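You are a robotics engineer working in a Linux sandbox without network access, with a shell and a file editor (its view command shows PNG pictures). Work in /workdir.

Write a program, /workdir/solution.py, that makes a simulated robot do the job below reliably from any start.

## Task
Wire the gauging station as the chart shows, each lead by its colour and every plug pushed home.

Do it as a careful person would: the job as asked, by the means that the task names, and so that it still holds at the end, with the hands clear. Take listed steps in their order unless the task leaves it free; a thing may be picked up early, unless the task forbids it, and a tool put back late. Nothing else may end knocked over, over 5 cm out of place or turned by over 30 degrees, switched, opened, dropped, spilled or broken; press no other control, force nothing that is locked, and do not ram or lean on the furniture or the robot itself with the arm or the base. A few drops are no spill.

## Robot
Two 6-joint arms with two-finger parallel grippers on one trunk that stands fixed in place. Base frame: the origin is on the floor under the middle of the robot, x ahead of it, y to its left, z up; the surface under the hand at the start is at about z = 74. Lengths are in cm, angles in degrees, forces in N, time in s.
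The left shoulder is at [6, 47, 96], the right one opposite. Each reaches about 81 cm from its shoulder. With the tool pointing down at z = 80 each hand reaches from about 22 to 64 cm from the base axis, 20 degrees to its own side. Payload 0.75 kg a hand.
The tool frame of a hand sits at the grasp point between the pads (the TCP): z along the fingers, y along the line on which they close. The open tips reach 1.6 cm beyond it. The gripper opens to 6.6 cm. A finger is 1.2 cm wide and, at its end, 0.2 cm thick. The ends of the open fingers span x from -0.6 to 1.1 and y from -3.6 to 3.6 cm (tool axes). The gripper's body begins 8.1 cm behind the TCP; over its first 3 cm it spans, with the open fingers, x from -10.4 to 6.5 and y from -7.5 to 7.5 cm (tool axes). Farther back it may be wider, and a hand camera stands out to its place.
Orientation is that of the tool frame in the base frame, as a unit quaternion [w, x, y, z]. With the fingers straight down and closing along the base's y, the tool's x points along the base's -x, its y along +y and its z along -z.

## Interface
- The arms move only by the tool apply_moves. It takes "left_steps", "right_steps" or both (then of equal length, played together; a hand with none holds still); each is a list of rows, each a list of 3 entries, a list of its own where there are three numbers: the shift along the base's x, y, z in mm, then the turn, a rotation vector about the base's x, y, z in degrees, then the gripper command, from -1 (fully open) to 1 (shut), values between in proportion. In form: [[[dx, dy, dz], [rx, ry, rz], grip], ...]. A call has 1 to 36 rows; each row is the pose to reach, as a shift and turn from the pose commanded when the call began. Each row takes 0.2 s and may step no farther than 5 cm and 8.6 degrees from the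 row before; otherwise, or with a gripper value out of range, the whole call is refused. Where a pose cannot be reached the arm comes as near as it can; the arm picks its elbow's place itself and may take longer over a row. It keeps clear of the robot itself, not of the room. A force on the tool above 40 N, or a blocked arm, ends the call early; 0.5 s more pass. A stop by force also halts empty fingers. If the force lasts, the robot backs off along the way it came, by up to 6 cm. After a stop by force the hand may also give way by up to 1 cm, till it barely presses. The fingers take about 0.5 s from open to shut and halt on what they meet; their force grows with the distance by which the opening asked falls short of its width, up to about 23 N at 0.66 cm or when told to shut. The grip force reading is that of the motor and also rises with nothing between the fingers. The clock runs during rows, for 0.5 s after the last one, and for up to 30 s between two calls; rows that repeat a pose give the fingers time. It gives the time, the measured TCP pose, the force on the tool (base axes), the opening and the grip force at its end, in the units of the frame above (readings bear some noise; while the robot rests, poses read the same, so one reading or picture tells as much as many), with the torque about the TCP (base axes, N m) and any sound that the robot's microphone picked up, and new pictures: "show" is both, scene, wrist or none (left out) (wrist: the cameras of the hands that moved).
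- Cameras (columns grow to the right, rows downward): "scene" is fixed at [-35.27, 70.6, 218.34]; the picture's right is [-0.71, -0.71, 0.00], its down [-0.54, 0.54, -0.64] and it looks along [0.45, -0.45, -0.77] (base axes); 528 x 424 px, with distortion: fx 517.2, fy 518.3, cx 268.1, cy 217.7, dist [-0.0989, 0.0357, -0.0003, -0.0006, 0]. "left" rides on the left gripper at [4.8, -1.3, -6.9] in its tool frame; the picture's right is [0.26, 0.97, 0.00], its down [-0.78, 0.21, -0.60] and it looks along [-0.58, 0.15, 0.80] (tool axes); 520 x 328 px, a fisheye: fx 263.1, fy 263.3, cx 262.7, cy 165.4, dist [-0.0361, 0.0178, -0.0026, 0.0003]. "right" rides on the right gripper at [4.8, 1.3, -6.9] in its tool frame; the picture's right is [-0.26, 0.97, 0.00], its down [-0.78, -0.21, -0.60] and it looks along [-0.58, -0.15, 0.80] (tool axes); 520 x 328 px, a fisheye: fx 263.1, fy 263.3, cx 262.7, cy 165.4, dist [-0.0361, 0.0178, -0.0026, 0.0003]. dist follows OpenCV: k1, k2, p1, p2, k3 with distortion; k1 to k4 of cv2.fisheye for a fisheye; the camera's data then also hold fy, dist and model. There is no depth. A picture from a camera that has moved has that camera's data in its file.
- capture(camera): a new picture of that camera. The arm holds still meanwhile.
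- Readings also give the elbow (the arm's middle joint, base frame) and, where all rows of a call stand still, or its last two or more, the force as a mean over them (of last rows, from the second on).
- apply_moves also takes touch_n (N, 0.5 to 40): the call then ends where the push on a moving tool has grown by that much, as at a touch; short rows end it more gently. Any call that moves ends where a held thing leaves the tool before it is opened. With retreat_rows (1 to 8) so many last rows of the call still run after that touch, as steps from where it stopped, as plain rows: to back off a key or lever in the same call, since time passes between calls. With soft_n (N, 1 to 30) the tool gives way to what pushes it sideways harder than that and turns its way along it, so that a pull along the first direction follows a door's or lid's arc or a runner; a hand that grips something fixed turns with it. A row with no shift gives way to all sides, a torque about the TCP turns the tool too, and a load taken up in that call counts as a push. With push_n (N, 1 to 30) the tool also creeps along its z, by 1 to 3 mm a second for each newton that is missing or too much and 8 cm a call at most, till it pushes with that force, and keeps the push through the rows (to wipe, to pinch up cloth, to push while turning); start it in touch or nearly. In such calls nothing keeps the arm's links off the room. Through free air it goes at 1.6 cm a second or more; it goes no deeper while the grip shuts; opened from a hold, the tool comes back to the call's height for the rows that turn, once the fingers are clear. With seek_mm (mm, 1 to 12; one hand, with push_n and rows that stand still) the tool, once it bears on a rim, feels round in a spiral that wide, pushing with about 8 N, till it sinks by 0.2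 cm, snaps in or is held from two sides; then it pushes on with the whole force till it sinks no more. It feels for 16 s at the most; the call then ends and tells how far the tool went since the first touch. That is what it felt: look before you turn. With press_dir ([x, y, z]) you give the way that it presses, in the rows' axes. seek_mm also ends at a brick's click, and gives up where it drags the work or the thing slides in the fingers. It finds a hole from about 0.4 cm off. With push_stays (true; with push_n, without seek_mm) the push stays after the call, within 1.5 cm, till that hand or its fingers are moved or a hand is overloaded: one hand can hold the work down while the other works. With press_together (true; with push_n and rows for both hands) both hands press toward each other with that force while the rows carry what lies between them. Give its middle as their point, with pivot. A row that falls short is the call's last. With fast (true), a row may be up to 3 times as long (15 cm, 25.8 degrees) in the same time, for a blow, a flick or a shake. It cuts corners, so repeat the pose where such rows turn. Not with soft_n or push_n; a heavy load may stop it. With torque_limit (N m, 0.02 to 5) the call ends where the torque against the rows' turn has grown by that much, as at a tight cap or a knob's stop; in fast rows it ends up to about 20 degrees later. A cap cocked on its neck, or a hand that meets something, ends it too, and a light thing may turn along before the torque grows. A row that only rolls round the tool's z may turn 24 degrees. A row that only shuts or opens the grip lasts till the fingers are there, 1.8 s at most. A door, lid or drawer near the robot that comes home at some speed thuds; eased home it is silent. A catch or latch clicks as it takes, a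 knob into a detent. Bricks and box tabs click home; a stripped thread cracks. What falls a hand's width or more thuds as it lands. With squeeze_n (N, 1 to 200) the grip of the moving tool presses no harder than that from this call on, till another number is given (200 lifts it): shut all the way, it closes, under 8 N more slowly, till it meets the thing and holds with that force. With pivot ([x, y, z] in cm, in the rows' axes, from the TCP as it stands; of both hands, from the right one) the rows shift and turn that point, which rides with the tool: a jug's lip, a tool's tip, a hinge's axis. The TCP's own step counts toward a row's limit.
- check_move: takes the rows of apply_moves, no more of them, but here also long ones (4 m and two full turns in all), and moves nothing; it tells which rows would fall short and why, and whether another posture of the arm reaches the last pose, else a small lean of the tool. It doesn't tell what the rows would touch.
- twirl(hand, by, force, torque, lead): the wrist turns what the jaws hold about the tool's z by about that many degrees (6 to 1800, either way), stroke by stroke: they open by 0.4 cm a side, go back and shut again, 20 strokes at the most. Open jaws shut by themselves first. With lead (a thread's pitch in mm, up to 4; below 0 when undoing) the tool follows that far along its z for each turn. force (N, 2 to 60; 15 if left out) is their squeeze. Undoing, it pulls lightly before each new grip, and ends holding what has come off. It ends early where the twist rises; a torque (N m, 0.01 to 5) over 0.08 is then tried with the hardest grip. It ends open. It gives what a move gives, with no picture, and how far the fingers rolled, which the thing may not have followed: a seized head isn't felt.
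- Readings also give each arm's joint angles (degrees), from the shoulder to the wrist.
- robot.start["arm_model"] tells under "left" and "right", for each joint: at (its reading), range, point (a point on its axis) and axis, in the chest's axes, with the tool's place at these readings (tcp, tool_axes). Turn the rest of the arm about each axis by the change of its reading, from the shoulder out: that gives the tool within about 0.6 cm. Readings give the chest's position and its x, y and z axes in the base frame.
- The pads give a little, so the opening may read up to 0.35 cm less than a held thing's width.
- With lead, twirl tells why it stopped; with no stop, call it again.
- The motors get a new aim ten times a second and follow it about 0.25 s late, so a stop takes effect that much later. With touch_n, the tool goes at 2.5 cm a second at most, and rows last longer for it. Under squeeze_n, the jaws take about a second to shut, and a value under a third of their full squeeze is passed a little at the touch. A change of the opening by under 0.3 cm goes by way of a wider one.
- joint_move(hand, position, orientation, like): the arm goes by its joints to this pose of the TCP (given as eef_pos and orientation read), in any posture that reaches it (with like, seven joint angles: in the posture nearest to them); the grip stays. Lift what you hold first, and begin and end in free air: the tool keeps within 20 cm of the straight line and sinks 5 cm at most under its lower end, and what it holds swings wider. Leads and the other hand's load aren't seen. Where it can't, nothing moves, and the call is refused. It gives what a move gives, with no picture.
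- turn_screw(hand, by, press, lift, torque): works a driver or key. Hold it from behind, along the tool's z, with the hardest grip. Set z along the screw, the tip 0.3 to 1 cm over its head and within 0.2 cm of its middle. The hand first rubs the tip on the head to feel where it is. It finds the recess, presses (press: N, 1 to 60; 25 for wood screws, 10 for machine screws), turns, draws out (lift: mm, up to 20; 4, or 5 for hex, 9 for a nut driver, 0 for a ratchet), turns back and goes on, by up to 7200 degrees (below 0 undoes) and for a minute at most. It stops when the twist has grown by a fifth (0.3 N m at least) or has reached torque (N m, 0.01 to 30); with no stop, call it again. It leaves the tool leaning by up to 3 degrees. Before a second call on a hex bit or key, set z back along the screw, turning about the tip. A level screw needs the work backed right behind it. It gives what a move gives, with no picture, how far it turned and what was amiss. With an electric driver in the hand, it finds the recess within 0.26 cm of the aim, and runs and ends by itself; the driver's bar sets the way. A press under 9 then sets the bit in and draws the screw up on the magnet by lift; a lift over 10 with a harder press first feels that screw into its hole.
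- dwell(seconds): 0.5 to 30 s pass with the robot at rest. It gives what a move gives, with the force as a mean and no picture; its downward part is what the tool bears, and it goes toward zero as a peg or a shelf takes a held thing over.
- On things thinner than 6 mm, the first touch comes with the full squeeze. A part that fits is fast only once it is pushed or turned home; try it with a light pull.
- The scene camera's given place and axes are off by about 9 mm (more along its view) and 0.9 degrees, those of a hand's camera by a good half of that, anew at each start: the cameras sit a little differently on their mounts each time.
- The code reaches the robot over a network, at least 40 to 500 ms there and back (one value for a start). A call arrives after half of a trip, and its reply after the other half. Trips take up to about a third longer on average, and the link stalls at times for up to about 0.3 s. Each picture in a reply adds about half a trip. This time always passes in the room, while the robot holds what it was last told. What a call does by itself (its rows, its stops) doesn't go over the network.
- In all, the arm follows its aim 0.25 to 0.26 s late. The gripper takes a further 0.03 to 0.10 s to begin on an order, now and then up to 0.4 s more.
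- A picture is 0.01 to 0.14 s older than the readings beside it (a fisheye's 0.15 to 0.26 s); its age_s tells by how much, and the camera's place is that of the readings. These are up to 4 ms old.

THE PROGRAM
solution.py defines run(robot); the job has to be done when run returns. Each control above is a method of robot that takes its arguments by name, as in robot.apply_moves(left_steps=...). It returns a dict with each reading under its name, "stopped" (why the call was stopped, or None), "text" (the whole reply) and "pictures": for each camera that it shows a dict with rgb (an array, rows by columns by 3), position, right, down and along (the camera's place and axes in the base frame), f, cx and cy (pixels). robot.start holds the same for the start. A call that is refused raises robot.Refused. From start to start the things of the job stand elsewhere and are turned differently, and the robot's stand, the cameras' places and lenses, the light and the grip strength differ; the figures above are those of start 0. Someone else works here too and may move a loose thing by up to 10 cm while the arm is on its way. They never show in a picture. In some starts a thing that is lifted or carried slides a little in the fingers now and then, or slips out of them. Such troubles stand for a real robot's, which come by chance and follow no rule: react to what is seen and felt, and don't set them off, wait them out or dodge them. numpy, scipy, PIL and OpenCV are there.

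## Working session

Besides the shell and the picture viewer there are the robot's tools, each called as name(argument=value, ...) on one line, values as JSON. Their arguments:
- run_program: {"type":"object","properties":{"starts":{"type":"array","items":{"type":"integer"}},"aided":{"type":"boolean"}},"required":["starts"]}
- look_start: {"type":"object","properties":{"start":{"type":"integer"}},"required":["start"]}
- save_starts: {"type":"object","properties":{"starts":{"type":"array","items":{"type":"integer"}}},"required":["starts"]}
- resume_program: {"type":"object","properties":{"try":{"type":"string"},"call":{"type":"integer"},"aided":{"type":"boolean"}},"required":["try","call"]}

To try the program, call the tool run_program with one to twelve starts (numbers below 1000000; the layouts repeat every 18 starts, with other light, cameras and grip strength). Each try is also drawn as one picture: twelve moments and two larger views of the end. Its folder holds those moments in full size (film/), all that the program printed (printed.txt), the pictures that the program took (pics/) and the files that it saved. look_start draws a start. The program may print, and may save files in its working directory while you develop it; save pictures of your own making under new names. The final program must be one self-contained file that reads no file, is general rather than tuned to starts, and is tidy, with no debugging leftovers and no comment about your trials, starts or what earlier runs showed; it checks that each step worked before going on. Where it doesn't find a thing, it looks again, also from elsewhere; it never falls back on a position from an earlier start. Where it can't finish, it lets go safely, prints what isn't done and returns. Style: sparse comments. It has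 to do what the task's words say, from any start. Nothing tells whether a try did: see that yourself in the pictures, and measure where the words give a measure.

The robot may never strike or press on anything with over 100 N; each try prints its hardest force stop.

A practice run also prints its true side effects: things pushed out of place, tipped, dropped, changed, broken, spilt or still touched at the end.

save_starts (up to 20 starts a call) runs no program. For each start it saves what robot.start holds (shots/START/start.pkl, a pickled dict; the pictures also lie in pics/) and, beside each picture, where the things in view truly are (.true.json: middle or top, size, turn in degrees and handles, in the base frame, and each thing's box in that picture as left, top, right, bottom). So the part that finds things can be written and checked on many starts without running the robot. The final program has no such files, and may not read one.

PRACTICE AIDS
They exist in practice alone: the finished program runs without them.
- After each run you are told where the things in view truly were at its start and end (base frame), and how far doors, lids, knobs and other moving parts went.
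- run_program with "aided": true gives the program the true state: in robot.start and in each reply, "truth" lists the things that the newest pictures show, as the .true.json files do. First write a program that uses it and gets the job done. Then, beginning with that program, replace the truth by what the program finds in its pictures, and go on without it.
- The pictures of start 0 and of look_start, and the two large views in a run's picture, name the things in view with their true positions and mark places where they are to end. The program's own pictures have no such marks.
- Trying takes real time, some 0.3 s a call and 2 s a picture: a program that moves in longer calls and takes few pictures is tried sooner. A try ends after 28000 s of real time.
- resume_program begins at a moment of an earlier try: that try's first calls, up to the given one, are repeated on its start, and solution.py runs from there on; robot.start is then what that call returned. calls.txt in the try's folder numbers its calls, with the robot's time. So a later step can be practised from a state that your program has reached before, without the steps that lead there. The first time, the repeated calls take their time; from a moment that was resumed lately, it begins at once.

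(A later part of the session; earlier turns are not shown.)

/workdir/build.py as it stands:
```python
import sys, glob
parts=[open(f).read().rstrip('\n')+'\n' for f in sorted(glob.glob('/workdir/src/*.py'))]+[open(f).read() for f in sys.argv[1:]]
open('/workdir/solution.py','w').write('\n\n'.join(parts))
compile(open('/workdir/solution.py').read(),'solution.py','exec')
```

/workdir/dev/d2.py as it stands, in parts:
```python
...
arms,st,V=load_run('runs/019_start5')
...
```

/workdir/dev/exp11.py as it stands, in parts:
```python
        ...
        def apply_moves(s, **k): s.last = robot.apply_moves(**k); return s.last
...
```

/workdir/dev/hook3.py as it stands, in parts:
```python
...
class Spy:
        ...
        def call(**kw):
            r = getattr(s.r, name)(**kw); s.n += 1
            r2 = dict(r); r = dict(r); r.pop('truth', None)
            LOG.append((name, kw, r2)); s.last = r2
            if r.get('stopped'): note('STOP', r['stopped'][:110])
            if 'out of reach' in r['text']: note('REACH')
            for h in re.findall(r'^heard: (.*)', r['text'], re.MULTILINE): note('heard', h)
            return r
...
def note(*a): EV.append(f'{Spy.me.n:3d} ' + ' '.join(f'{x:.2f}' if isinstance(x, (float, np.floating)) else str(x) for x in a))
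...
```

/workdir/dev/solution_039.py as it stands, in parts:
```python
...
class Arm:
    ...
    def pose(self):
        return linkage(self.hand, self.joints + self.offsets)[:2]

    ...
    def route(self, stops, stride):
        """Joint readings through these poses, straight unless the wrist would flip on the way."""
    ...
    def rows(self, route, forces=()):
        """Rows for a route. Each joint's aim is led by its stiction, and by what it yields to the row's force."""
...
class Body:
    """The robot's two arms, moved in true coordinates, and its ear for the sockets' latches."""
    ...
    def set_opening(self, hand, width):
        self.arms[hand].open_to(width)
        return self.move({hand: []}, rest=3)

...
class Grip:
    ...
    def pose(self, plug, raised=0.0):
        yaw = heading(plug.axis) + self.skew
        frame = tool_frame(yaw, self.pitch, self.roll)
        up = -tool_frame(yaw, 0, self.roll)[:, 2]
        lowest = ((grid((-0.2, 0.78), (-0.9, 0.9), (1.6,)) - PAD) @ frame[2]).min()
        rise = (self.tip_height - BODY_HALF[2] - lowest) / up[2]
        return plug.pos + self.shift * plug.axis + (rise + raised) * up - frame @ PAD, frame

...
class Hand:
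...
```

run_program(starts=[423,424,425,426,427,428,429,430,431])

```text
start 423: the program ran to its end; ended at 674 s after 337 calls; force stops 0; side effects: none; picture: runs/040_start423/film.png
truly, at the start (base frame, cm): red lead middle [42.8, -13.2, 74.3]; red plug middle [42.3, 9.3, 74.7], turned -82.0 degrees; red plug middle [43.3, -35.6, 74.7], turned 58.0 degrees; yellow lead middle [49.6, -0.7, 74.3]; yellow plug middle [50.2, 21.8, 74.7], turned -109.0 degrees; yellow plug middle [48.4, -23.2, 74.7], turned 78.0 degrees; blue lead middle [34.0, -10.8, 74.3]; blue plug middle [35.6, 5.6, 74.7], turned 56.0 degrees; blue plug middle [32.7, -27.2, 74.7], turned -82.0 degrees; green lead middle [35.5, -17.4, 74.4]; green plug middle [33.7, -1.0, 74.8], turned 96.0 degrees; green plug middle [37.3, -33.7, 74.7], turned -30.0 degrees; white lead middle [47.3, -33.5, 74.3]; white plug middle [51.7, -13.5, 74.7], turned -115.0 degrees; white plug middle [42.9, -53.5, 74.7], turned 75.0 degrees
truly, at the end (base frame, cm): red lead middle [46.2, 3.3, 75.9]; red plug middle [55.1, 18.5, 78.0], turned -142.0 degrees; red plug middle [55.1, -11.6, 78.0], turned -96.0 degrees; yellow lead middle [46.1, -2.6, 75.8]; yellow plug middle [55.1, 12.5, 78.0], turned 91.0 degrees; yellow plug middle [55.1, -17.0, 78.0], turned 92.0 degrees; blue lead middle [46.5, -0.4, 76.6]; blue plug middle [55.1, 6.5, 78.0], turned 94.0 degrees; blue plug middle [55.1, -6.3, 78.0], turned -88.0 degrees; green lead middle [47.1, -31.3, 76.8]; green plug middle [55.1, -22.4, 78.0], turned 91.0 degrees; green plug middle [55.1, -39.5, 78.0], turned 90.0 degrees; white lead middle [46.3, -40.5, 75.9]; white plug middle [55.1, -27.8, 78.0], turned 91.0 degrees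; white plug middle [55.1, -52.5, 78.0], turned -89.0 degrees

start 424: the program ran to its end; ended at 638 s after 338 calls; force stops 0; side effects: none; picture: runs/040_start424/film.png
truly, at the start (base frame, cm): red lead middle [40.1, -2.7, 74.3]; red plug middle [34.9, 19.2, 74.7], turned -71.0 degrees; red plug middle [45.1, -24.7, 74.7], turned 97.0 degrees; yellow lead middle [45.9, 9.0, 74.3]; yellow plug middle [45.8, 31.5, 74.7], turned -144.0 degrees; yellow plug middle [45.9, -13.5, 74.7], turned 50.0 degrees; blue lead middle [40.9, 8.3, 74.4]; blue plug middle [41.8, 24.8, 74.7], turned 167.0 degrees; blue plug middle [38.2, -7.9, 74.8], turned -107.0 degrees; green lead middle [34.3, -10.2, 74.3]; green plug middle [33.0, 6.3, 74.7], turned 109.0 degrees; green plug middle [35.6, -26.6, 74.7], turned -56.0 degrees; white lead middle [47.7, -25.1, 74.3]; white plug middle [49.1, -4.7, 74.7], turned -169.0 degrees; white plug middle [46.4, -45.5, 74.7], turned 40.0 degrees
truly, at the end (base frame, cm): red lead middle [41.3, 13.2, 75.9]; red plug middle [50.1, 28.5, 78.0], turned -90.0 degrees; red plug middle [50.1, -1.6, 78.0], turned -95.0 degrees; yellow lead middle [41.2, 7.4, 75.8]; yellow plug middle [50.1, 22.5, 78.0], turned -91.0 degrees; yellow plug middle [50.1, -7.0, 78.0], turned -86.0 degrees; blue lead middle [41.5, 9.9, 76.6]; blue plug middle [50.1, 16.5, 78.0], turned -112.0 degrees; blue plug middle [50.1, 3.8, 78.0], turned 91.0 degrees; green lead middle [42.1, -21.1, 76.7]; green plug middle [50.1, -12.4, 78.0], turned -162.0 degrees; green plug middle [50.1, -29.5, 78.0], turned 90.0 degrees; white lead middle [41.3, -30.6, 75.9]

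start 425: the program ran to its end; ended at 656 s after 342 calls; force stops 0; side effects: none; picture: runs/040_start425/film.png
truly, at the start (base frame, cm): red lead middle [43.4, -10.3, 74.4]; red plug middle [37.8, 11.5, 74.7], turned 96.0 degrees; red plug middle [46.3, -32.3, 74.7], turned -71.0 degrees; yellow lead middle [36.4, -3.7, 74.3]; yellow plug middle [36.3, 18.8, 74.7], turned -122.0 degrees; yellow plug middle [36.6, -26.1, 74.7], turned 73.0 degrees; blue lead middle [30.8, -7.9, 74.3]; blue plug middle [32.3, 8.5, 74.7], turned 97.0 degrees; blue plug middle [29.2, -24.3, 74.7], turned -77.0 degrees; green lead middle [40.2, -27.3, 74.3]; green plug middle [34.7, -11.7, 74.7], turned -40.0 degrees; green plug middle [45.6, -42.9, 74.7], turned 113.0 degrees; white lead middle [44.5, -20.3, 74.4]; white plug middle [47.4, -0.4, 74.7], turned 74.0 degrees; white plug middle [37.8, -39.5, 74.8], turned -110.0 degrees
truly, at the end (base frame, cm): red lead middle [41.2, 7.9, 75.9]; red plug middle [50.1, 23.5, 78.0], turned -76.0 degrees; red plug middle [50.1, -6.6, 78.0], turned -93.0 degrees; yellow lead middle [41.0, 2.4, 76.0]; yellow plug middle [50.1, 17.5, 78.0], turned -93.0 degrees; yellow plug middle [50.1, -12.0, 78.0], turned 92.0 degrees; blue lead middle [41.5, 4.9, 76.6]; blue plug middle [50.1, 11.5, 78.0], turned -107.0 degrees; blue plug middle [50.0, -1.1, 78.0], turned 89.0 degrees; green lead middle [42.2, -25.8, 76.6]; green plug middle [50.1, -17.4, 78.0], turned 141.0 degrees; green plug middle [50.1, -34.5, 78.0], turned 90.0 degrees; white lead middle [41.6, -34.1, 76.4]; white plug middle [50.1, -22.8, 78.0], turned 94.0 degrees; white plug middle [50.1, -47.5, 78.0], turned 92.0 degrees

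start 426: the program ran to its end; ended at 708 s after 331 calls; force stops 0; side effects: none; picture: runs/040_start426/film.png
truly, at the start (base frame, cm): red lead middle [48.7, -5.9, 74.3]; red plug middle [49.3, 16.6, 74.7], turned -77.0 degrees; red plug middle [48.2, -28.3, 74.7], turned 53.0 degrees; yellow lead middle [41.6, 9.1, 74.3]; yellow plug middle [37.3, 31.1, 74.7], turned -125.0 degrees; yellow plug middle [45.9, -13.0, 74.7], turned 72.0 degrees; blue lead middle [29.3, -1.6, 74.3]; blue plug middle [29.0, 14.9, 74.7], turned 104.0 degrees; blue plug middle [29.6, -18.1, 74.7], turned -71.0 degrees; green lead middle [33.3, -21.3, 74.3]; green plug middle [34.5, -4.8, 74.7], turned 100.0 degrees; green plug middle [32.1, -37.7, 74.7], turned -65.0 degrees; white lead middle [39.3, -10.2, 74.3]; white plug middle [38.0, 10.2, 74.7], turned -106.0 degrees; white plug middle [39.0, -30.7, 74.7], turned 76.0 degrees
truly, at the end (base frame, cm): red lead middle [41.4, 13.2, 75.8]; red plug middle [50.1, 28.5, 78.0], turned -97.0 degrees; red plug middle [50.1, -1.6, 78.0], turned 90.0 degrees; yellow lead middle [41.1, 7.6, 75.9]; yellow plug middle [50.1, 22.5, 78.0], turned -91.0 degrees; yellow plug middle [50.1, -7.0, 78.0], turned -89.0 degrees; blue lead middle [41.5, 9.6, 76.7]; blue plug middle [50.1, 16.5, 78.0], turned -99.0 degrees; blue plug middle [50.1, 3.8, 78.0], turned 89.0 degrees; green lead middle [42.1, -21.4, 76.8]; green plug middle [50.1, -12.4, 78.0], turned 102.0 degrees; green plug middle [50.1, -29.5, 78.0], turned 90.0 degrees; white lead middle [41.3, -30.4, 75.9]; white plug middle [50.1, -17.8, 78.0], turned 89.0 degrees; white plug middle [50.1, -42.5, 78.0], turned 89.0 degrees

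start 427: the program ran to its end; ended at 647 s after 332 calls; force stops 0; side effects: none; picture: runs/040_start427/film.png
truly, at the start (base frame, cm): red lead middle [43.3, 8.5, 74.3]; red plug middle [44.0, 31.0, 74.7], turned -83.0 degrees; red plug middle [42.7, -13.9, 74.7], turned 97.0 degrees; yellow lead middle [52.2, 4.7, 74.3]; yellow plug middle [51.4, 27.2, 74.7], turned -102.0 degrees; yellow plug middle [53.7, -17.7, 74.7], turned 86.0 degrees; blue lead middle [33.8, -4.1, 74.3]; blue plug middle [33.8, 12.3, 74.7], turned 103.0 degrees; blue plug middle [33.8, -20.6, 74.7], turned -72.0 degrees; green lead middle [49.5, -18.1, 74.4]; green plug middle [43.8, -2.8, 74.8], turned 118.0 degrees; green plug middle [52.2, -34.4, 74.7], turned 142.0 degrees; white lead middle [46.1, -12.5, 74.3]; white plug middle [46.1, 8.0, 74.7], turned -109.0 degrees; white plug middle [46.0, -32.9, 74.7], turned -38.0 degrees
truly, at the end (base frame, cm): red lead middle [46.2, 13.2, 76.0]; red plug middle [55.1, 28.5, 78.0], turned -91.0 degrees; red plug middle [55.1, -1.6, 78.0], turned -89.0 degrees; yellow lead middle [46.1, 7.5, 75.8]; yellow plug middle [55.1, 22.5, 78.0], turned -92.0 degrees; yellow plug middle [55.1, -7.0, 78.0], turned -91.0 degrees; blue lead middle [46.5, 9.9, 76.7]; blue plug middle [55.1, 16.5, 78.0], turned -92.0 degrees; blue plug middle [55.1, 3.9, 78.0], turned 89.0 degrees; green lead middle [47.3, -21.4, 76.5]; green plug middle [55.1, -12.4, 78.0], turned -84.0 degrees; green plug middle [55.1, -29.5, 78.0], turned 91.0 degrees; white lead middle [46.2, -30.2, 76.1]; white plug middle [55.1, -17.8, 78.0], turned -102.0 degrees

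start 428: the program ran to its end; ended at 723 s after 372 calls; force stops 0; side effects: none; picture: runs/040_start428/film.png
truly, at the start (base frame, cm): red lead middle [41.8, -5.2, 74.3]; red plug middle [43.1, 16.2, 74.7], turned 0.0 degrees; red plug middle [38.1, -26.8, 74.7], turned 120.0 degrees; yellow lead middle [38.7, 3.9, 74.4]; yellow plug middle [38.8, 26.3, 74.7], turned 37.0 degrees; yellow plug middle [42.0, -18.1, 74.8], turned -69.0 degrees; blue lead middle [22.9, 3.7, 74.3]; blue plug middle [23.5, 20.2, 74.7], turned 101.0 degrees; blue plug middle [22.3, -12.7, 74.7], turned -74.0 degrees; green lead middle [29.4, -13.0, 74.3]; green plug middle [30.3, 3.5, 74.7], turned 101.0 degrees; green plug middle [28.5, -29.4, 74.7], turned -63.0 degrees; white lead middle [43.6, -16.5, 74.4]; white plug middle [41.3, 3.7, 74.8], turned 105.0 degrees; white plug middle [44.4, -36.9, 74.7], turned -22.0 degrees; wiring chart middle [73.2, -11.0, 92.3], turned -80.0 degrees
truly, at the end (base frame, cm): red lead middle [36.3, 13.1, 75.8]; red plug middle [45.1, 28.5, 78.0], turned -92.0 degrees; red plug middle [45.1, -1.6, 78.0], turned 88.0 degrees; yellow lead middle [36.0, 7.5, 75.9]; yellow plug middle [45.1, 22.5, 78.0], turned -92.0 degrees; yellow plug middle [45.1, -7.0, 78.0], turned 96.0 degrees; blue lead middle [36.5, 9.7, 76.7]; blue plug middle [45.1, 16.5, 78.0], turned -103.0 degrees; blue plug middle [45.1, 3.8, 78.0], turned -126.0 degrees; green lead middle [37.1, -21.3, 76.8]; green plug middle [45.1, -12.4, 78.0], turned -109.0 degrees; green plug middle [45.1, -29.5, 78.0], turned 93.0 degrees; white lead middle [36.3, -30.4, 75.8]; white plug middle [45.1, -17.8, 78.0], turned 96.0 degrees; white plug middle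 [45.1, -42.5, 78.0], turned 93.0 degrees

start 429: the program ran to its end; ended at 724 s after 388 calls; force stops 0; side effects: none; picture: runs/040_start429/film.png
truly, at the start (base frame, cm): red lead middle [40.0, -1.6, 74.3]; red plug middle [42.3, 20.6, 74.7], turned 65.0 degrees; red plug middle [37.0, -23.8, 74.7], turned -77.0 degrees; yellow lead middle [42.0, -5.7, 74.4]; yellow plug middle [35.4, 15.7, 74.8], turned 109.0 degrees; yellow plug middle [46.7, -27.7, 74.7], turned -40.0 degrees; blue lead middle [38.0, 10.2, 74.4]; blue plug middle [36.9, 26.6, 74.7], turned 6.0 degrees; blue plug middle [40.0, -6.2, 75.0], turned 6.0 degrees; green lead middle [34.8, -17.6, 74.3]; green plug middle [33.8, -1.1, 74.7], turned 112.0 degrees; green plug middle [35.8, -34.0, 74.7], turned -54.0 degrees; white lead middle [44.7, -12.5, 74.4]; white plug middle [48.4, 7.5, 74.7], turned 48.0 degrees; white plug middle [41.1, -32.5, 74.7], turned -124.0 degrees
truly, at the end (base frame, cm): red lead middle [41.1, 13.3, 76.1]; red plug middle [50.1, 28.5, 78.0], turned -91.0 degrees; red plug middle [50.1, -1.6, 78.0], turned 89.0 degrees; yellow lead middle [41.2, 8.1, 75.7]; yellow plug middle [50.1, 22.5, 78.0], turned -95.0 degrees; yellow plug middle [50.1, -7.0, 78.0], turned -92.0 degrees; blue lead middle [41.7, 9.7, 76.0]; blue plug middle [50.1, 16.5, 78.0], turned -96.0 degrees; blue plug middle [50.1, 3.8, 78.0], turned 97.0 degrees; green lead middle [42.0, -21.1, 76.9]; green plug middle [50.1, -12.4, 77.9], turned 133.0 degrees; green plug middle [50.1, -29.5, 78.0], turned 91.0 degrees; white lead middle [41.3, -30.5, 75.8]; white plug middle [50.1, -17.8, 78.0], turned 91.0 degrees; white plug middle [50.1, -42.5, 78.0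], turned 88.0 degrees

start 430: the program ran to its end; ended at 648 s after 346 calls; force stops 0; side effects: none; picture: runs/040_start430/film.png
truly, at the start (base frame, cm): red lead middle [48.9, -8.2, 74.3]; red plug middle [48.8, 14.3, 74.7], turned -86.0 degrees; red plug middle [48.6, -30.7, 74.7], turned 75.0 degrees; yellow lead middle [46.6, 8.4, 74.3]; yellow plug middle [46.1, 30.9, 74.7], turned -111.0 degrees; yellow plug middle [46.9, -14.0, 74.7], turned 89.0 degrees; blue lead middle [31.5, 8.5, 74.3]; blue plug middle [32.3, 24.9, 74.7], turned 100.0 degrees; blue plug middle [30.8, -8.0, 74.7], turned -74.0 degrees; green lead middle [34.4, -16.3, 74.3]; green plug middle [34.0, 0.1, 74.7], turned 106.0 degrees; green plug middle [34.8, -32.8, 74.7], turned -59.0 degrees; white lead middle [38.8, -3.2, 74.3]; white plug middle [34.4, 16.9, 74.7], turned -154.0 degrees; white plug middle [43.0, -23.2, 74.7], turned 56.0 degrees; wiring chart middle [74.4, -6.3, 92.3], turned -96.0 degrees
truly, at the end (base frame, cm): red lead middle [41.3, 13.5, 75.8]; red plug middle [50.1, 28.5, 78.0], turned -92.0 degrees; red plug middle [50.1, -1.6, 78.0], turned 89.0 degrees; yellow lead middle [41.3, 7.0, 75.7]; yellow plug middle [50.1, 22.5, 78.0], turned -87.0 degrees; yellow plug middle [50.1, -7.0, 78.0], turned -98.0 degrees; blue lead middle [41.5, 9.7, 76.6]; blue plug middle [50.1, 16.5, 78.0], turned -100.0 degrees; blue plug middle [50.1, 3.8, 78.0], turned 93.0 degrees; green lead middle [42.1, -21.4, 76.8]; green plug middle [50.1, -12.4, 78.0], turned -148.0 degrees; green plug middle [50.1, -29.5, 78.0], turned 90.0 degrees; white lead middle [41.3, -30.5, 75.9]; white plug middle [50.1, -17.8, 78.0], turned 95.0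 degrees; white plug middle [50.1, -42.5, 78.0], turned 90.0 degrees

start 431: the program ran to its end; ended at 737 s after 331 calls; force stops 0; side effects: none; picture: runs/040_start431/film.png
truly, at the start (base frame, cm): red lead middle [33.8, 8.0, 74.3]; red plug middle [33.0, 30.4, 74.7], turned -93.0 degrees; red plug middle [38.4, -13.8, 74.7], turned 110.0 degrees; yellow lead middle [41.1, 0.4, 74.4]; yellow plug middle [40.8, 22.9, 74.7], turned 177.0 degrees; yellow plug middle [41.4, -22.0, 74.8], turned -88.0 degrees; blue lead middle [24.8, 0.7, 74.3]; blue plug middle [24.1, 17.2, 74.7], turned 105.0 degrees; blue plug middle [25.5, -15.7, 74.7], turned -69.0 degrees; green lead middle [30.3, -7.0, 74.3]; green plug middle [29.3, 9.5, 74.7], turned 123.0 degrees; green plug middle [32.1, -23.3, 74.7], turned -71.0 degrees; white lead middle [40.2, -19.4, 74.3]; white plug middle [43.1, 0.8, 74.7], turned -167.0 degrees; white plug middle [37.3, -39.7, 74.7], turned 76.0 degrees
truly, at the end (base frame, cm): red lead middle [36.3, 13.2, 75.9]; red plug middle [45.1, 28.5, 78.0], turned -90.0 degrees; red plug middle [45.1, -1.6, 78.0], turned -102.0 degrees; yellow lead middle [36.1, 7.5, 75.7]; yellow plug middle [45.1, 22.5, 78.0], turned -90.0 degrees; yellow plug middle [45.1, -7.0, 78.0], turned -104.0 degrees; blue lead middle [36.5, 9.7, 76.7]; blue plug middle [45.1, 16.5, 78.0], turned -88.0 degrees; blue plug middle [45.1, 3.8, 78.0], turned 89.0 degrees; green lead middle [37.2, -21.2, 76.5]; green plug middle [45.1, -12.4, 78.0], turned 112.0 degrees; green plug middle [45.1, -29.5, 78.0], turned 90.0 degrees; white lead middle [36.1, -30.4, 76.4]; white plug middle [45.1, -17.8, 78.0], turned 95.0 degrees; white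 plug middle [45.1, -42.5, 78.0], turned 89.0 degrees
```

View /workdir/runs/040_start424/film.png

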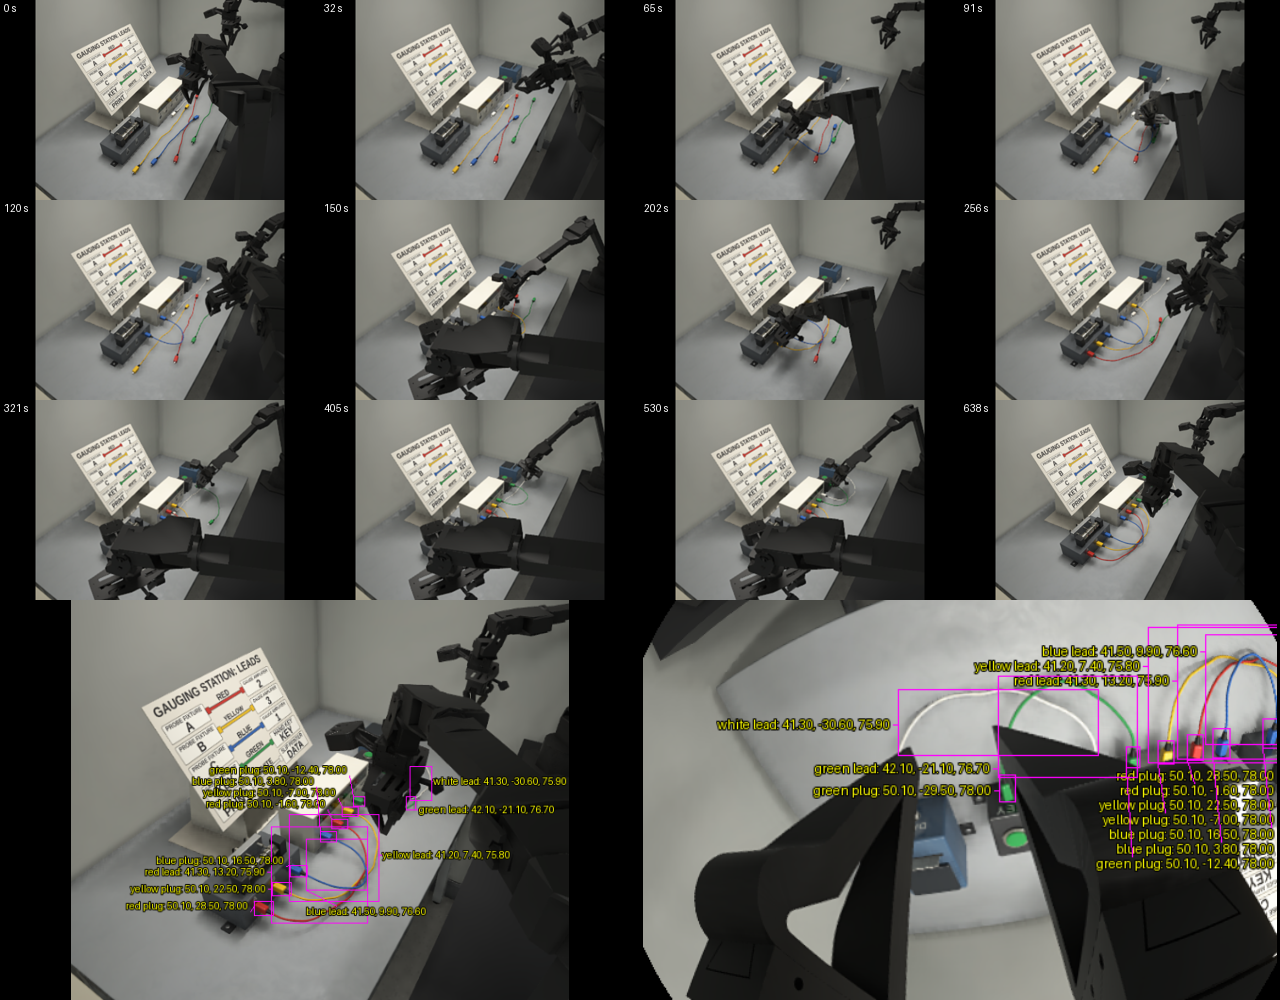

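View /workdir/runs/040_start427/film.png

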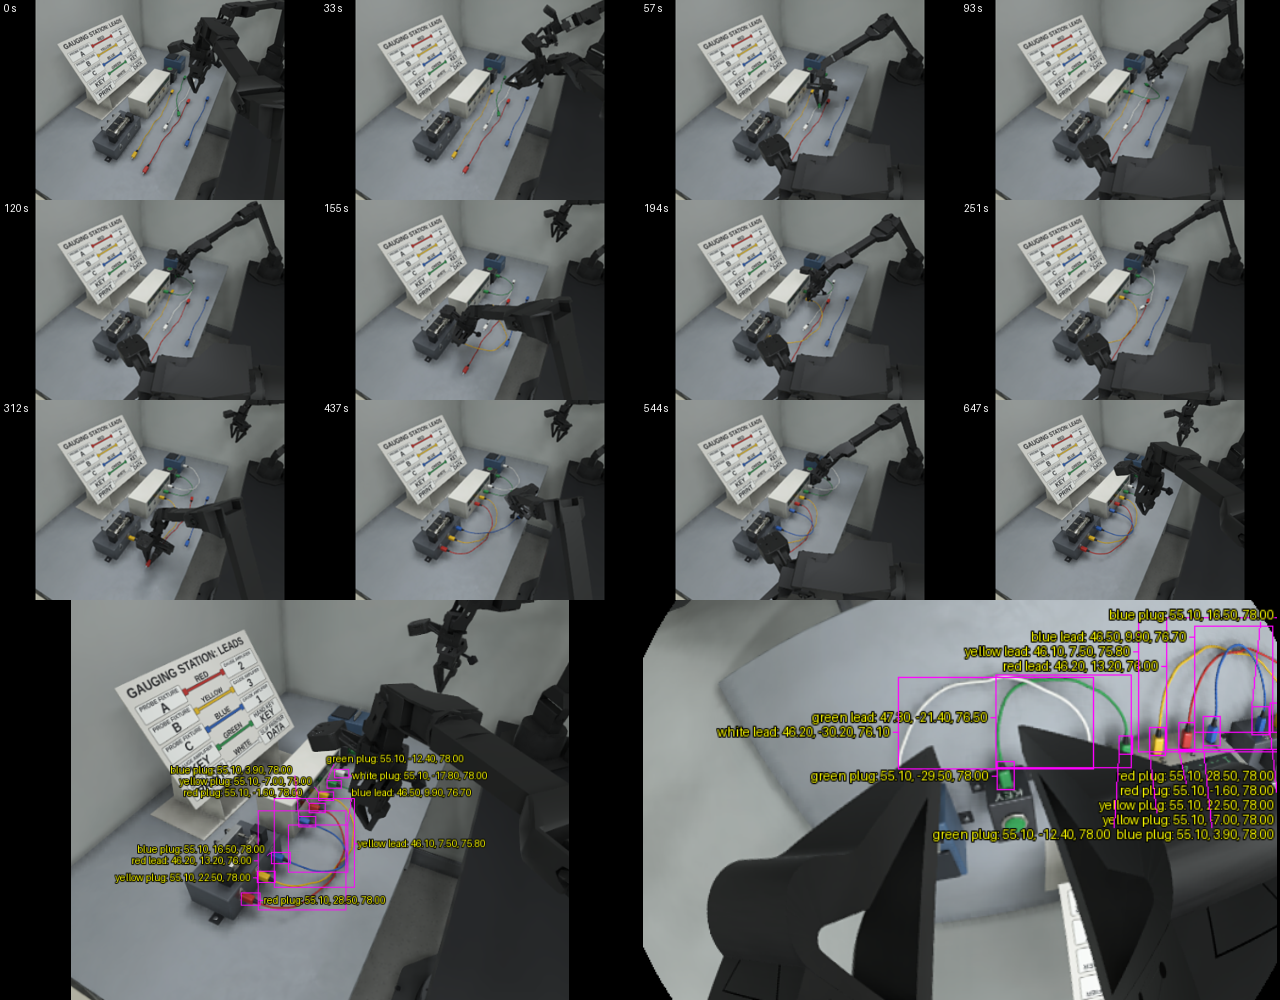

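```bash
cd /workdir && for d in runs/040_*; do echo $d $(wc -c < $d/printed.txt); done; ls runs/040_start424/film runs/040_start424/pics | tail -30; tail -12 runs/040_start424/calls.txt | cut -c1-250
```

```text
runs/040_start423 0
runs/040_start424 0
runs/040_start425 0
runs/040_start426 0
runs/040_start427 0
runs/040_start428 0
runs/040_start429 0
runs/040_start430 0
runs/040_start431 0
222_right.json
222_right.png
228_right.json
228_right.png
231_right.json
231_right.png
244_left.json
244_left.png
245_right.json
245_right.png
247_left.json
247_left.png
248_right.json
248_right.png
251_right.json
251_right.png
258_right.json
258_right.png
261_right.json
261_right.png
274_left.json
274_left.png
275_right.json
275_right.png
277_right.json
277_right.png
284_right.json
284_right.png
287_right.json
287_right.png
327 616.8 s apply_moves
328 618.1 s apply_moves
329 620.3 s apply_moves
330 623.1 s apply_moves
331 624.7 s apply_moves
332 625.9 s apply_moves
333 627.7 s apply_moves
334 629.1 s apply_moves
335 631.7 s apply_moves
336 633.3 s apply_moves
337 635.4 s apply_moves
338 638.0 s apply_moves
```

```bash
cd /workdir && grep -v "apply_moves$\|capture$" runs/039_start422/calls.txt | head -20; tail -1 runs/040_start427/calls.txt; cat > solution.py <<'E'
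def run(robot):
    robot.apply_moves(right_steps=[[[-10*k, 0, 0], [0, 0, 5*k], -1] for k in range(1, 4)])
    for k in range(3):
        r = robot.apply_moves(right_steps=[[[0, -15*k, 0], [0, 0, 0], -1] for k in range(1, 4)], show='both')
        print([(t['centre'], t.get('tilt')) for t in r.get('truth', []) if t['name'] == 'white plug'])
E
```

```text
332 646.9 s apply_moves
```

resume_program(try="040_start424", call=338, aided=true)

```text
start 424: the program ran to its end; ended at 643 s after 4 calls; force stops 0; side effects: none; picture: runs/041_start424/film.png
truly, at the start (base frame, cm): red lead middle [40.1, -2.7, 74.3]; red plug middle [34.9, 19.2, 74.7], turned -71.0 degrees; red plug middle [45.1, -24.7, 74.7], turned 97.0 degrees; yellow lead middle [45.9, 9.0, 74.3]; yellow plug middle [45.8, 31.5, 74.7], turned -144.0 degrees; yellow plug middle [45.9, -13.5, 74.7], turned 50.0 degrees; blue lead middle [40.9, 8.3, 74.4]; blue plug middle [41.8, 24.8, 74.7], turned 167.0 degrees; blue plug middle [38.2, -7.9, 74.8], turned -107.0 degrees; green lead middle [34.3, -10.2, 74.3]; green plug middle [33.0, 6.3, 74.7], turned 109.0 degrees; green plug middle [35.6, -26.6, 74.7], turned -56.0 degrees; white lead middle [47.7, -25.1, 74.3]; white plug middle [49.1, -4.7, 74.7], turned -169.0 degrees; white plug middle [46.4, -45.5, 74.7], turned 40.0 degrees
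truly, at the end (base frame, cm): red lead middle [41.3, 13.2, 75.9]; red plug middle [50.1, 28.5, 78.0], turned -90.0 degrees; red plug middle [50.1, -1.6, 78.0], turned -95.0 degrees; yellow lead middle [41.2, 7.4, 75.8]; yellow plug middle [50.1, 22.5, 78.0], turned -91.0 degrees; yellow plug middle [50.1, -7.0, 78.0], turned -86.0 degrees; blue lead middle [41.5, 9.9, 76.6]; blue plug middle [50.1, 16.5, 78.0], turned -112.0 degrees; blue plug middle [50.1, 3.8, 78.0], turned 91.0 degrees; green lead middle [42.1, -21.1, 76.7]; green plug middle [50.1, -12.4, 78.0], turned -162.0 degrees; green plug middle [50.1, -29.5, 78.0], turned 90.0 degrees; white lead middle [41.3, -30.6, 75.9]; white plug middle [50.1, -42.5, 78.0], turned 91.0 degrees
[([50.1, -17.8, 78.0], 91), ([50.1, -42.5, 78.0], 90)]
[([50.1, -42.5, 78.0], 90)]
[([50.1, -42.5, 78.0], 90)]
```

resume_program(try="040_start427", call=332, aided=true)

```text
start 427: the program ran to its end; ended at 652 s after 4 calls; force stops 0; side effects: none; picture: runs/042_start427/film.png
truly, at the start (base frame, cm): red lead middle [43.3, 8.5, 74.3]; red plug middle [44.0, 31.0, 74.7], turned -83.0 degrees; red plug middle [42.7, -13.9, 74.7], turned 97.0 degrees; yellow lead middle [52.2, 4.7, 74.3]; yellow plug middle [51.4, 27.2, 74.7], turned -102.0 degrees; yellow plug middle [53.7, -17.7, 74.7], turned 86.0 degrees; blue lead middle [33.8, -4.1, 74.3]; blue plug middle [33.8, 12.3, 74.7], turned 103.0 degrees; blue plug middle [33.8, -20.6, 74.7], turned -72.0 degrees; green lead middle [49.5, -18.1, 74.4]; green plug middle [43.8, -2.8, 74.8], turned 118.0 degrees; green plug middle [52.2, -34.4, 74.7], turned 142.0 degrees; white lead middle [46.1, -12.5, 74.3]; white plug middle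 [46.1, 8.0, 74.7], turned -109.0 degrees; white plug middle [46.0, -32.9, 74.7], turned -38.0 degrees
truly, at the end (base frame, cm): red lead middle [46.2, 13.2, 76.0]; red plug middle [55.1, 28.5, 78.0], turned -91.0 degrees; red plug middle [55.1, -1.6, 78.0], turned -89.0 degrees; yellow lead middle [46.1, 7.5, 75.8]; yellow plug middle [55.1, 22.5, 78.0], turned -92.0 degrees; yellow plug middle [55.1, -7.0, 78.0], turned -91.0 degrees; blue lead middle [46.5, 9.9, 76.7]; blue plug middle [55.1, 16.5, 78.0], turned -92.0 degrees; blue plug middle [55.1, 3.9, 78.0], turned 89.0 degrees; green lead middle [47.3, -21.4, 76.5]; green plug middle [55.1, -12.4, 78.0], turned -84.0 degrees; green plug middle [55.1, -29.5, 78.0], turned 91.0 degrees; white lead middle [46.2, -30.2, 76.1]; white plug middle [55.1, -17.8, 78.0], turned -102.0 degrees; white plug middle [55.1, -42.5, 78.0], turned 90.0 degrees
[([55.1, -17.8, 78.0], 90), ([55.1, -42.5, 78.0], 90)]
[([55.1, -17.8, 78.0], 90), ([55.1, -42.5, 78.0], 90)]
[([55.1, -17.8, 78.0], 90), ([55.1, -42.5, 78.0], 90)]
```

```bash
cd /workdir && python3 build.py && cmp solution.py dev/solution_039.py && cat > dev/hook4.py <<'E'
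import random
DROP = dict(armed=None, n=0, rng=None)
_carry = Hand.carry
def carry_dropping(self, pose, detour=(0, 0)):
    if DROP['rng'] is None: DROP['rng'] = random.Random(int(1000 * self.arm.offsets.sum() * 1000))
    if DROP['n'] < 3 and DROP['rng'].random() < 0.3:
        DROP['armed'] = (self.name, DROP['rng'].uniform(0.3, 1.0)); DROP['n'] += 1
    return _carry(self, pose, detour)
Hand.carry = carry_dropping
_move = Body.move
def move_dropping(self, stops, stride=2.7, rest=1):
    if not DROP['armed']: return _move(self, stops, stride, rest)
    (hand, share), DROP['armed'] = DROP['armed'], None
    arm = self.arms[hand]; route = arm.route(stops[hand], stride); route = route[:max(1, int(round(share * len(route))))]
    for part in np.array_split(range(len(route)), -(-len(route) // 27)):
        self.call({hand: arm.rows([route[k] for k in part])})
    self.set_opening(hand, 2.6); self.set_opening(hand, 0)
    note(' DROPPED', round(share, 2), arm.pose[0], arm.width)
    return False
Body.move = move_dropping
E
python3 build.py dev/hook3.py dev/hook4.py; cat dev/ev.py | head -60
```

```text
"""compact digest of events: one line per step; -q shows only eventful steps"""
import sys,re,glob
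quiet='-q' in sys.argv
def vec(r,k=0): return [float(x) for x in re.findall(r'\[(.*?)\]',r)[k].split()]
def tru(r):
    t=re.search(r'\(\[([\d.]+),.*\], (\d+)',r)
    return f'[{t.group(1)},{t.group(2)}]' if t and (not t.group(1).endswith('.1') or abs(int(t.group(2))-90)>1) else ''
for d in [a for a in sys.argv[1:] if a!='-q']:
    L=open(d+'/events.txt').read().split('\n'); out=[['','']]
    for l in L:
        m=re.match(r'\s*(\d+) +(\w+) ?(.*)',l)
        if not m: continue
        n,k,r=m.groups(); add=''
        if k=='STEP':
            c,s,pos,h,me,hand,pi,ro,sk,t=re.match(r'(\w+) (\w+) \[(.*?)\] (-?\d+) m(\S+) (\w+) (\S+) (\S+) (\S+) try (\d+)',r).groups(); x,y,z=map(float,pos.split())
            out.append([f'{n} {c[0]}{s[:3]} ({x:.0f},{y:.0f},{h}) {hand[0]}{pi}/{ro}'+(f'/{sk}' if sk!='0' else ''),''])
        elif k=='TUG': out.append([f'{n} TUG '+re.sub(r'array|[\[\]. ]','',r),''])
        elif k=='tugend': add='' if r=='True' else ' NOSPOT'
        elif k=='PRESS':
            if not out[-1][0].endswith('PRESS'): out.append([f'{n} PRESS',''])
        elif k=='land':
            if 'FAILED' in r: add+=' LANDFAIL'
            if 'None' not in r: add+=' x(%.1f,%.1f)'%tuple(vec(r,1))
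        elif k=='take':
            w=re.search(r'w (\S+) tip (\S+)',r).groups()
            if abs(float(w[0])-1.4)>0.045 or w[1]!='0.35' or 'FAILED' in r: add=f' take{"FAIL" if "FAILED" in r else ""} w{w[0]}'+('^' if float(w[1])>0.5 else '')
        elif k=='hover':
            if 'NOT' in r: add=' NOTSEEN'
            elif max(map(abs,vec(r)))>1.5: add=' moved(%.0f,%.0f)'%tuple(vec(r)[:2])
        elif k=='held':
            if 'FAILED' in r: add=' HELDFAIL'
            else:
                v=vec(r)+vec(r,1)
                if abs(v[0])>.5 or abs(v[2])>.4 or abs(v[4])>6: add=f' h({v[0]:.1f},{v[2]:.1f},{v[4]:.0f})'
        elif k=='ring':
            if 'NO' in r: add=' NOSEAT'
        elif k=='front': front=vec(r)
        elif k=='enter':
            if 'FAILED' in r: add=' slid(%.2f,%.2f)'%tuple(vec(r)[1:])
        elif k=='push':
            if r.startswith('18'): add=' F18'
        elif k=='pushed':
            v=vec(r)
            if 'ok' not in r: add=f' MISS{v[0]:.1f}'+tru(r)
            elif abs(v[0]-1)>0.25 or tru(r): add=f' ok{v[0]:.1f}'+tru(r)
        elif k=='heard':
            if r!='snap' or out[-1][0].endswith('PRESS'): add=' '+r.upper()
        elif k=='STOP': add=' !' if 'force on the tool' in r else ' STOP:'+r[25:70]
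        elif k=='overview':
            if r[0]!='0': add=' o'+r[0]
        elif k=='again':
            p=r.split()
            if p[1]!='True' or abs(float(p[2])-1.42)>.1 or tru(r): add=f' {p[0][0]}:{p[1]},w{p[2]}'+tru(r)
        elif k=='END': end=f'{n} calls {r}'
        else: add=f' {k}'+('' if k in('DOWN','ASIDE') else ' '+r[:70])
        out[-1][1]+=add
    print('==',d,end,'steps',sum('(' in a for a,b in out)); print('\n'.join(a+b for a,b in out if b or (a and not quiet)))
```

run_program(starts=[500,503,506,509,512,515], aided=true)

```text
start 500: the program ran to its end; ended at 805 s after 401 calls; force stops 0; side effects: none; picture: runs/043_start500/film.png
truly, at the start (base frame, cm): red lead middle [41.8, -5.2, 74.3]; red plug middle [43.1, 16.2, 74.7], turned 0.0 degrees; red plug middle [38.1, -26.8, 74.7], turned 120.0 degrees; yellow lead middle [38.7, 3.9, 74.4]; yellow plug middle [38.8, 26.3, 74.7], turned 37.0 degrees; yellow plug middle [42.0, -18.1, 74.8], turned -69.0 degrees; blue lead middle [22.9, 3.7, 74.3]; blue plug middle [23.5, 20.2, 74.7], turned 101.0 degrees; blue plug middle [22.3, -12.7, 74.7], turned -74.0 degrees; green lead middle [29.4, -13.0, 74.3]; green plug middle [30.3, 3.5, 74.7], turned 101.0 degrees; green plug middle [28.5, -29.4, 74.7], turned -63.0 degrees; white lead middle [43.6, -16.5, 74.4]; white plug middle [41.3, 3.7, 74.8], turned 105.0 degrees; white plug middle [44.4, -36.9, 74.7], turned -22.0 degrees; wiring chart middle [73.2, -11.0, 92.3], turned -80.0 degrees
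truly, at the end (base frame, cm): red lead middle [36.5, 12.9, 75.8]; red plug middle [45.1, 28.5, 78.0], turned -90.0 degrees; red plug middle [45.1, -1.6, 78.0], turned 92.0 degrees; yellow lead middle [36.4, 8.2, 76.0]; yellow plug middle [45.1, 22.5, 78.0], turned -90.0 degrees; yellow plug middle [45.1, -7.0, 78.0], turned 90.0 degrees; blue lead middle [36.5, 9.7, 76.7]; blue plug middle [45.1, 16.5, 78.0], turned -92.0 degrees; blue plug middle [45.1, 3.8, 78.0], turned 94.0 degrees; green lead middle [37.1, -21.3, 76.8]; green plug middle [45.1, -12.4, 78.0], turned 81.0 degrees; green plug middle [45.1, -29.5, 78.0], turned 91.0 degrees; white lead middle [36.3, -30.4, 75.8]; white plug middle [45.1, -17.8, 78.0], turned 144.0 degrees; white plug middle [45.1, -42.5, 78.0], turned 91.0 degrees

start 503: the program ran to its end; ended at 752 s after 387 calls; force stops 0; side effects: none; picture: runs/043_start503/film.png
truly, at the start (base frame, cm): red lead middle [33.8, 8.0, 74.3]; red plug middle [33.0, 30.4, 74.7], turned -93.0 degrees; red plug middle [38.4, -13.8, 74.7], turned 110.0 degrees; yellow lead middle [41.1, 0.4, 74.4]; yellow plug middle [40.8, 22.9, 74.7], turned 177.0 degrees; yellow plug middle [41.4, -22.0, 74.8], turned -88.0 degrees; blue lead middle [24.8, 0.7, 74.3]; blue plug middle [24.1, 17.2, 74.7], turned 105.0 degrees; blue plug middle [25.5, -15.7, 74.7], turned -69.0 degrees; green lead middle [30.3, -7.0, 74.3]; green plug middle [29.3, 9.5, 74.7], turned 123.0 degrees; green plug middle [32.1, -23.3, 74.7], turned -71.0 degrees; white lead middle [40.2, -19.4, 74.3]; white plug middle [43.1, 0.8, 74.7], turned -167.0 degrees; white plug middle [37.3, -39.7, 74.7], turned 76.0 degrees
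truly, at the end (base frame, cm): red lead middle [36.3, 13.2, 75.9]; red plug middle [45.1, 28.5, 78.0], turned -90.0 degrees; red plug middle [45.1, -1.6, 78.0], turned 91.0 degrees; yellow lead middle [36.1, 7.4, 75.8]; yellow plug middle [45.1, 22.5, 78.0], turned -93.0 degrees; yellow plug middle [45.1, -7.0, 78.0], turned -97.0 degrees; blue lead middle [36.5, 9.8, 76.7]; blue plug middle [45.1, 16.5, 78.0], turned -101.0 degrees; blue plug middle [45.1, 3.8, 78.0], turned 90.0 degrees; green lead middle [37.3, -21.4, 76.4]; green plug middle [45.1, -12.4, 78.0], turned 107.0 degrees; green plug middle [45.1, -29.5, 78.0], turned 91.0 degrees; white lead middle [36.0, -30.0, 76.2]; white plug middle [45.1, -17.8, 78.0], turned 91.0 degrees

start 506: the program ran to its end; ended at 779 s after 412 calls; force stops 1, the hardest at 40 N; side effects: none; picture: runs/043_start506/film.png
truly, at the start (base frame, cm): red lead middle [41.2, -6.0, 74.3]; red plug middle [39.3, 16.3, 74.7], turned 138.0 degrees; red plug middle [43.1, -28.4, 74.8], turned -85.0 degrees; yellow lead middle [48.0, 1.0, 74.3]; yellow plug middle [48.8, 23.5, 74.7], turned -145.0 degrees; yellow plug middle [47.1, -21.4, 74.7], turned 49.0 degrees; blue lead middle [31.0, 8.9, 74.3]; blue plug middle [30.4, 25.4, 74.7], turned 104.0 degrees; blue plug middle [31.5, -7.6, 74.7], turned -70.0 degrees; green lead middle [36.0, -26.0, 74.3]; green plug middle [35.2, -9.6, 74.7], turned 107.0 degrees; green plug middle [36.8, -42.5, 74.7], turned -58.0 degrees; white lead middle [43.7, -18.1, 74.3]; white plug middle [47.0, 2.1, 74.7], turned -138.0 degrees; white plug middle [40.3, -38.3, 74.7], turned 80.0 degrees
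truly, at the end (base frame, cm): red lead middle [41.5, 12.7, 75.7]; red plug middle [50.1, 28.5, 78.0], turned -91.0 degrees; red plug middle [50.1, -1.6, 77.9], turned -97.0 degrees; yellow lead middle [41.2, 8.5, 75.7]; yellow plug middle [50.1, 22.5, 78.0], turned -93.0 degrees; yellow plug middle [50.1, -7.0, 78.0], turned -110.0 degrees; blue lead middle [41.5, 9.7, 76.7]; blue plug middle [50.1, 16.5, 78.0], turned -90.0 degrees; blue plug middle [50.1, 3.8, 78.0], turned 92.0 degrees; green lead middle [42.1, -21.3, 76.9]; green plug middle [50.1, -12.4, 78.0], turned 89.0 degrees; green plug middle [50.1, -29.5, 78.0], turned 86.0 degrees; white lead middle [41.4, -30.7, 76.2]; white plug middle [50.1, -17.8, 78.0], turned 93.0 degrees; white plug middle [50.1, -42.5, 78.0], turned 88.0 degrees

start 509: the program ran to its end; ended at 861 s after 410 calls; force stops 0; side effects: none; picture: runs/043_start509/film.png
truly, at the start (base frame, cm): red lead middle [36.5, -7.3, 74.3]; red plug middle [32.1, 14.8, 74.7], turned -66.0 degrees; red plug middle [40.9, -29.3, 74.7], turned 121.0 degrees; yellow lead middle [41.7, 3.0, 74.3]; yellow plug middle [41.5, 25.4, 74.7], turned -143.0 degrees; yellow plug middle [42.0, -19.5, 74.7], turned 51.0 degrees; blue lead middle [23.4, -0.3, 74.3]; blue plug middle [24.6, 16.1, 74.7], turned 98.0 degrees; blue plug middle [22.2, -16.8, 74.7], turned -76.0 degrees; green lead middle [31.8, -9.6, 74.3]; green plug middle [30.2, 6.9, 74.7], turned 110.0 degrees; green plug middle [33.4, -25.9, 74.7], turned -55.0 degrees; white lead middle [39.7, -15.8, 74.3]; white plug middle [36.1, 4.4, 74.7], turned -122.0 degrees; white plug middle [43.2, -35.9, 74.7], turned 81.0 degrees
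truly, at the end (base frame, cm): red lead middle [36.3, 13.3, 75.8]; red plug middle [45.1, 28.5, 78.0], turned -90.0 degrees; red plug middle [45.1, -1.6, 78.0], turned 95.0 degrees; yellow lead middle [36.2, 7.3, 75.7]; yellow plug middle [45.1, 22.5, 78.0], turned -95.0 degrees; yellow plug middle [45.1, -7.0, 77.9], turned 146.0 degrees; blue lead middle [36.5, 9.8, 76.6]; blue plug middle [45.1, 16.5, 78.0], turned -114.0 degrees; blue plug middle [45.1, 3.8, 78.0], turned 90.0 degrees; green lead middle [37.2, -21.4, 76.7]; green plug middle [45.1, -12.4, 77.9], turned -171.0 degrees; green plug middle [45.1, -29.5, 78.0], turned 90.0 degrees; white lead middle [36.3, -30.7, 75.7]; white plug middle [45.1, -17.8, 78.0], turned 176.0 degrees; white plug middle [45.1, -42.5, 78.0], turned 93.0 degrees

start 512: the program ran to its end; ended at 686 s after 380 calls; force stops 0; side effects: none; picture: runs/043_start512/film.png
truly, at the start (base frame, cm): red lead middle [40.8, -2.4, 74.3]; red plug middle [40.2, 20.1, 74.7], turned -74.0 degrees; red plug middle [41.4, -24.9, 74.7], turned 56.0 degrees; yellow lead middle [53.1, -1.6, 74.3]; yellow plug middle [52.9, 20.8, 74.7], turned -98.0 degrees; yellow plug middle [53.4, -24.1, 74.7], turned 81.0 degrees; blue lead middle [36.5, -3.5, 74.3]; blue plug middle [37.7, 12.9, 74.7], turned 98.0 degrees; blue plug middle [35.4, -19.9, 74.7], turned -76.0 degrees; green lead middle [49.5, -22.5, 74.3]; green plug middle [44.7, -6.8, 74.7], turned -72.0 degrees; green plug middle [54.3, -38.3, 74.7], turned 107.0 degrees; white lead middle [51.6, -7.8, 74.5]; white plug middle [55.3, 12.4, 74.8], turned 78.0 degrees; white plug middle [49.0, -28.1, 74.8], turned -97.0 degrees
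truly, at the end (base frame, cm): red lead middle [46.3, 13.1, 75.9]; red plug middle [55.1, 28.5, 78.0], turned -90.0 degrees; red plug middle [55.0, -1.7, 78.0], turned -89.0 degrees; yellow lead middle [46.2, 7.7, 75.8]; yellow plug middle [55.1, 22.5, 78.0], turned -95.0 degrees; yellow plug middle [55.1, -7.0, 78.0], turned -88.0 degrees; blue lead middle [46.5, 9.8, 76.7]; blue plug middle [55.1, 16.5, 78.0], turned -91.0 degrees; blue plug middle [55.1, 3.9, 78.0], turned 89.0 degrees; green lead middle [47.2, -21.2, 76.3]; green plug middle [55.1, -12.4, 78.0], turned 93.0 degrees; green plug middle [55.1, -29.5, 78.0], turned 92.0 degrees; white lead middle [46.2, -30.1, 76.0]; white plug middle [55.1, -17.8, 78.0], turned 97.0 degrees; white plug middle [55.1, -42.5, 78.0], turned 88.0 degrees

start 515: the program ran to its end; ended at 832 s after 434 calls; force stops 0; side effects: none; picture: runs/043_start515/film.png
truly, at the start (base frame, cm): red lead middle [43.4, -10.3, 74.4]; red plug middle [37.8, 11.5, 74.7], turned 96.0 degrees; red plug middle [46.3, -32.3, 74.7], turned -71.0 degrees; yellow lead middle [36.4, -3.7, 74.3]; yellow plug middle [36.3, 18.8, 74.7], turned -122.0 degrees; yellow plug middle [36.6, -26.1, 74.7], turned 73.0 degrees; blue lead middle [30.8, -7.9, 74.3]; blue plug middle [32.3, 8.5, 74.7], turned 97.0 degrees; blue plug middle [29.2, -24.3, 74.7], turned -77.0 degrees; green lead middle [40.2, -27.3, 74.3]; green plug middle [34.7, -11.7, 74.7], turned -40.0 degrees; green plug middle [45.6, -42.9, 74.7], turned 113.0 degrees; white lead middle [44.5, -20.3, 74.4]; white plug middle [47.4, -0.4, 74.7], turned 74.0 degrees; white plug middle [37.8, -39.5, 74.8], turned -110.0 degrees; wiring chart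 middle [75.7, -1.9, 92.3], turned -88.0 degrees
truly, at the end (base frame, cm): red lead middle [41.4, 8.6, 75.6]; red plug middle [50.1, 23.5, 78.0], turned -97.0 degrees; red plug middle [50.1, -6.6, 78.0], turned -96.0 degrees; yellow lead middle [40.9, 2.6, 75.9]; yellow plug middle [50.1, 17.5, 78.0], turned -92.0 degrees; yellow plug middle [50.1, -12.0, 78.0], turned 102.0 degrees; blue lead middle [41.6, 4.6, 76.4]; blue plug middle [50.1, 11.5, 78.0], turned -106.0 degrees; blue plug middle [50.1, -1.2, 78.0], turned -94.0 degrees; green lead middle [42.2, -25.9, 76.5]; green plug middle [50.1, -17.4, 78.0], turned 120.0 degrees; green plug middle [50.1, -34.5, 78.0], turned 90.0 degrees; white lead middle [41.2, -35.3, 76.1]; white plug middle [50.1, -22.8, 78.0], turned 89.0 degrees; white plug middle [50.1, -47.5, 78.0], turned -90.0 degrees
```

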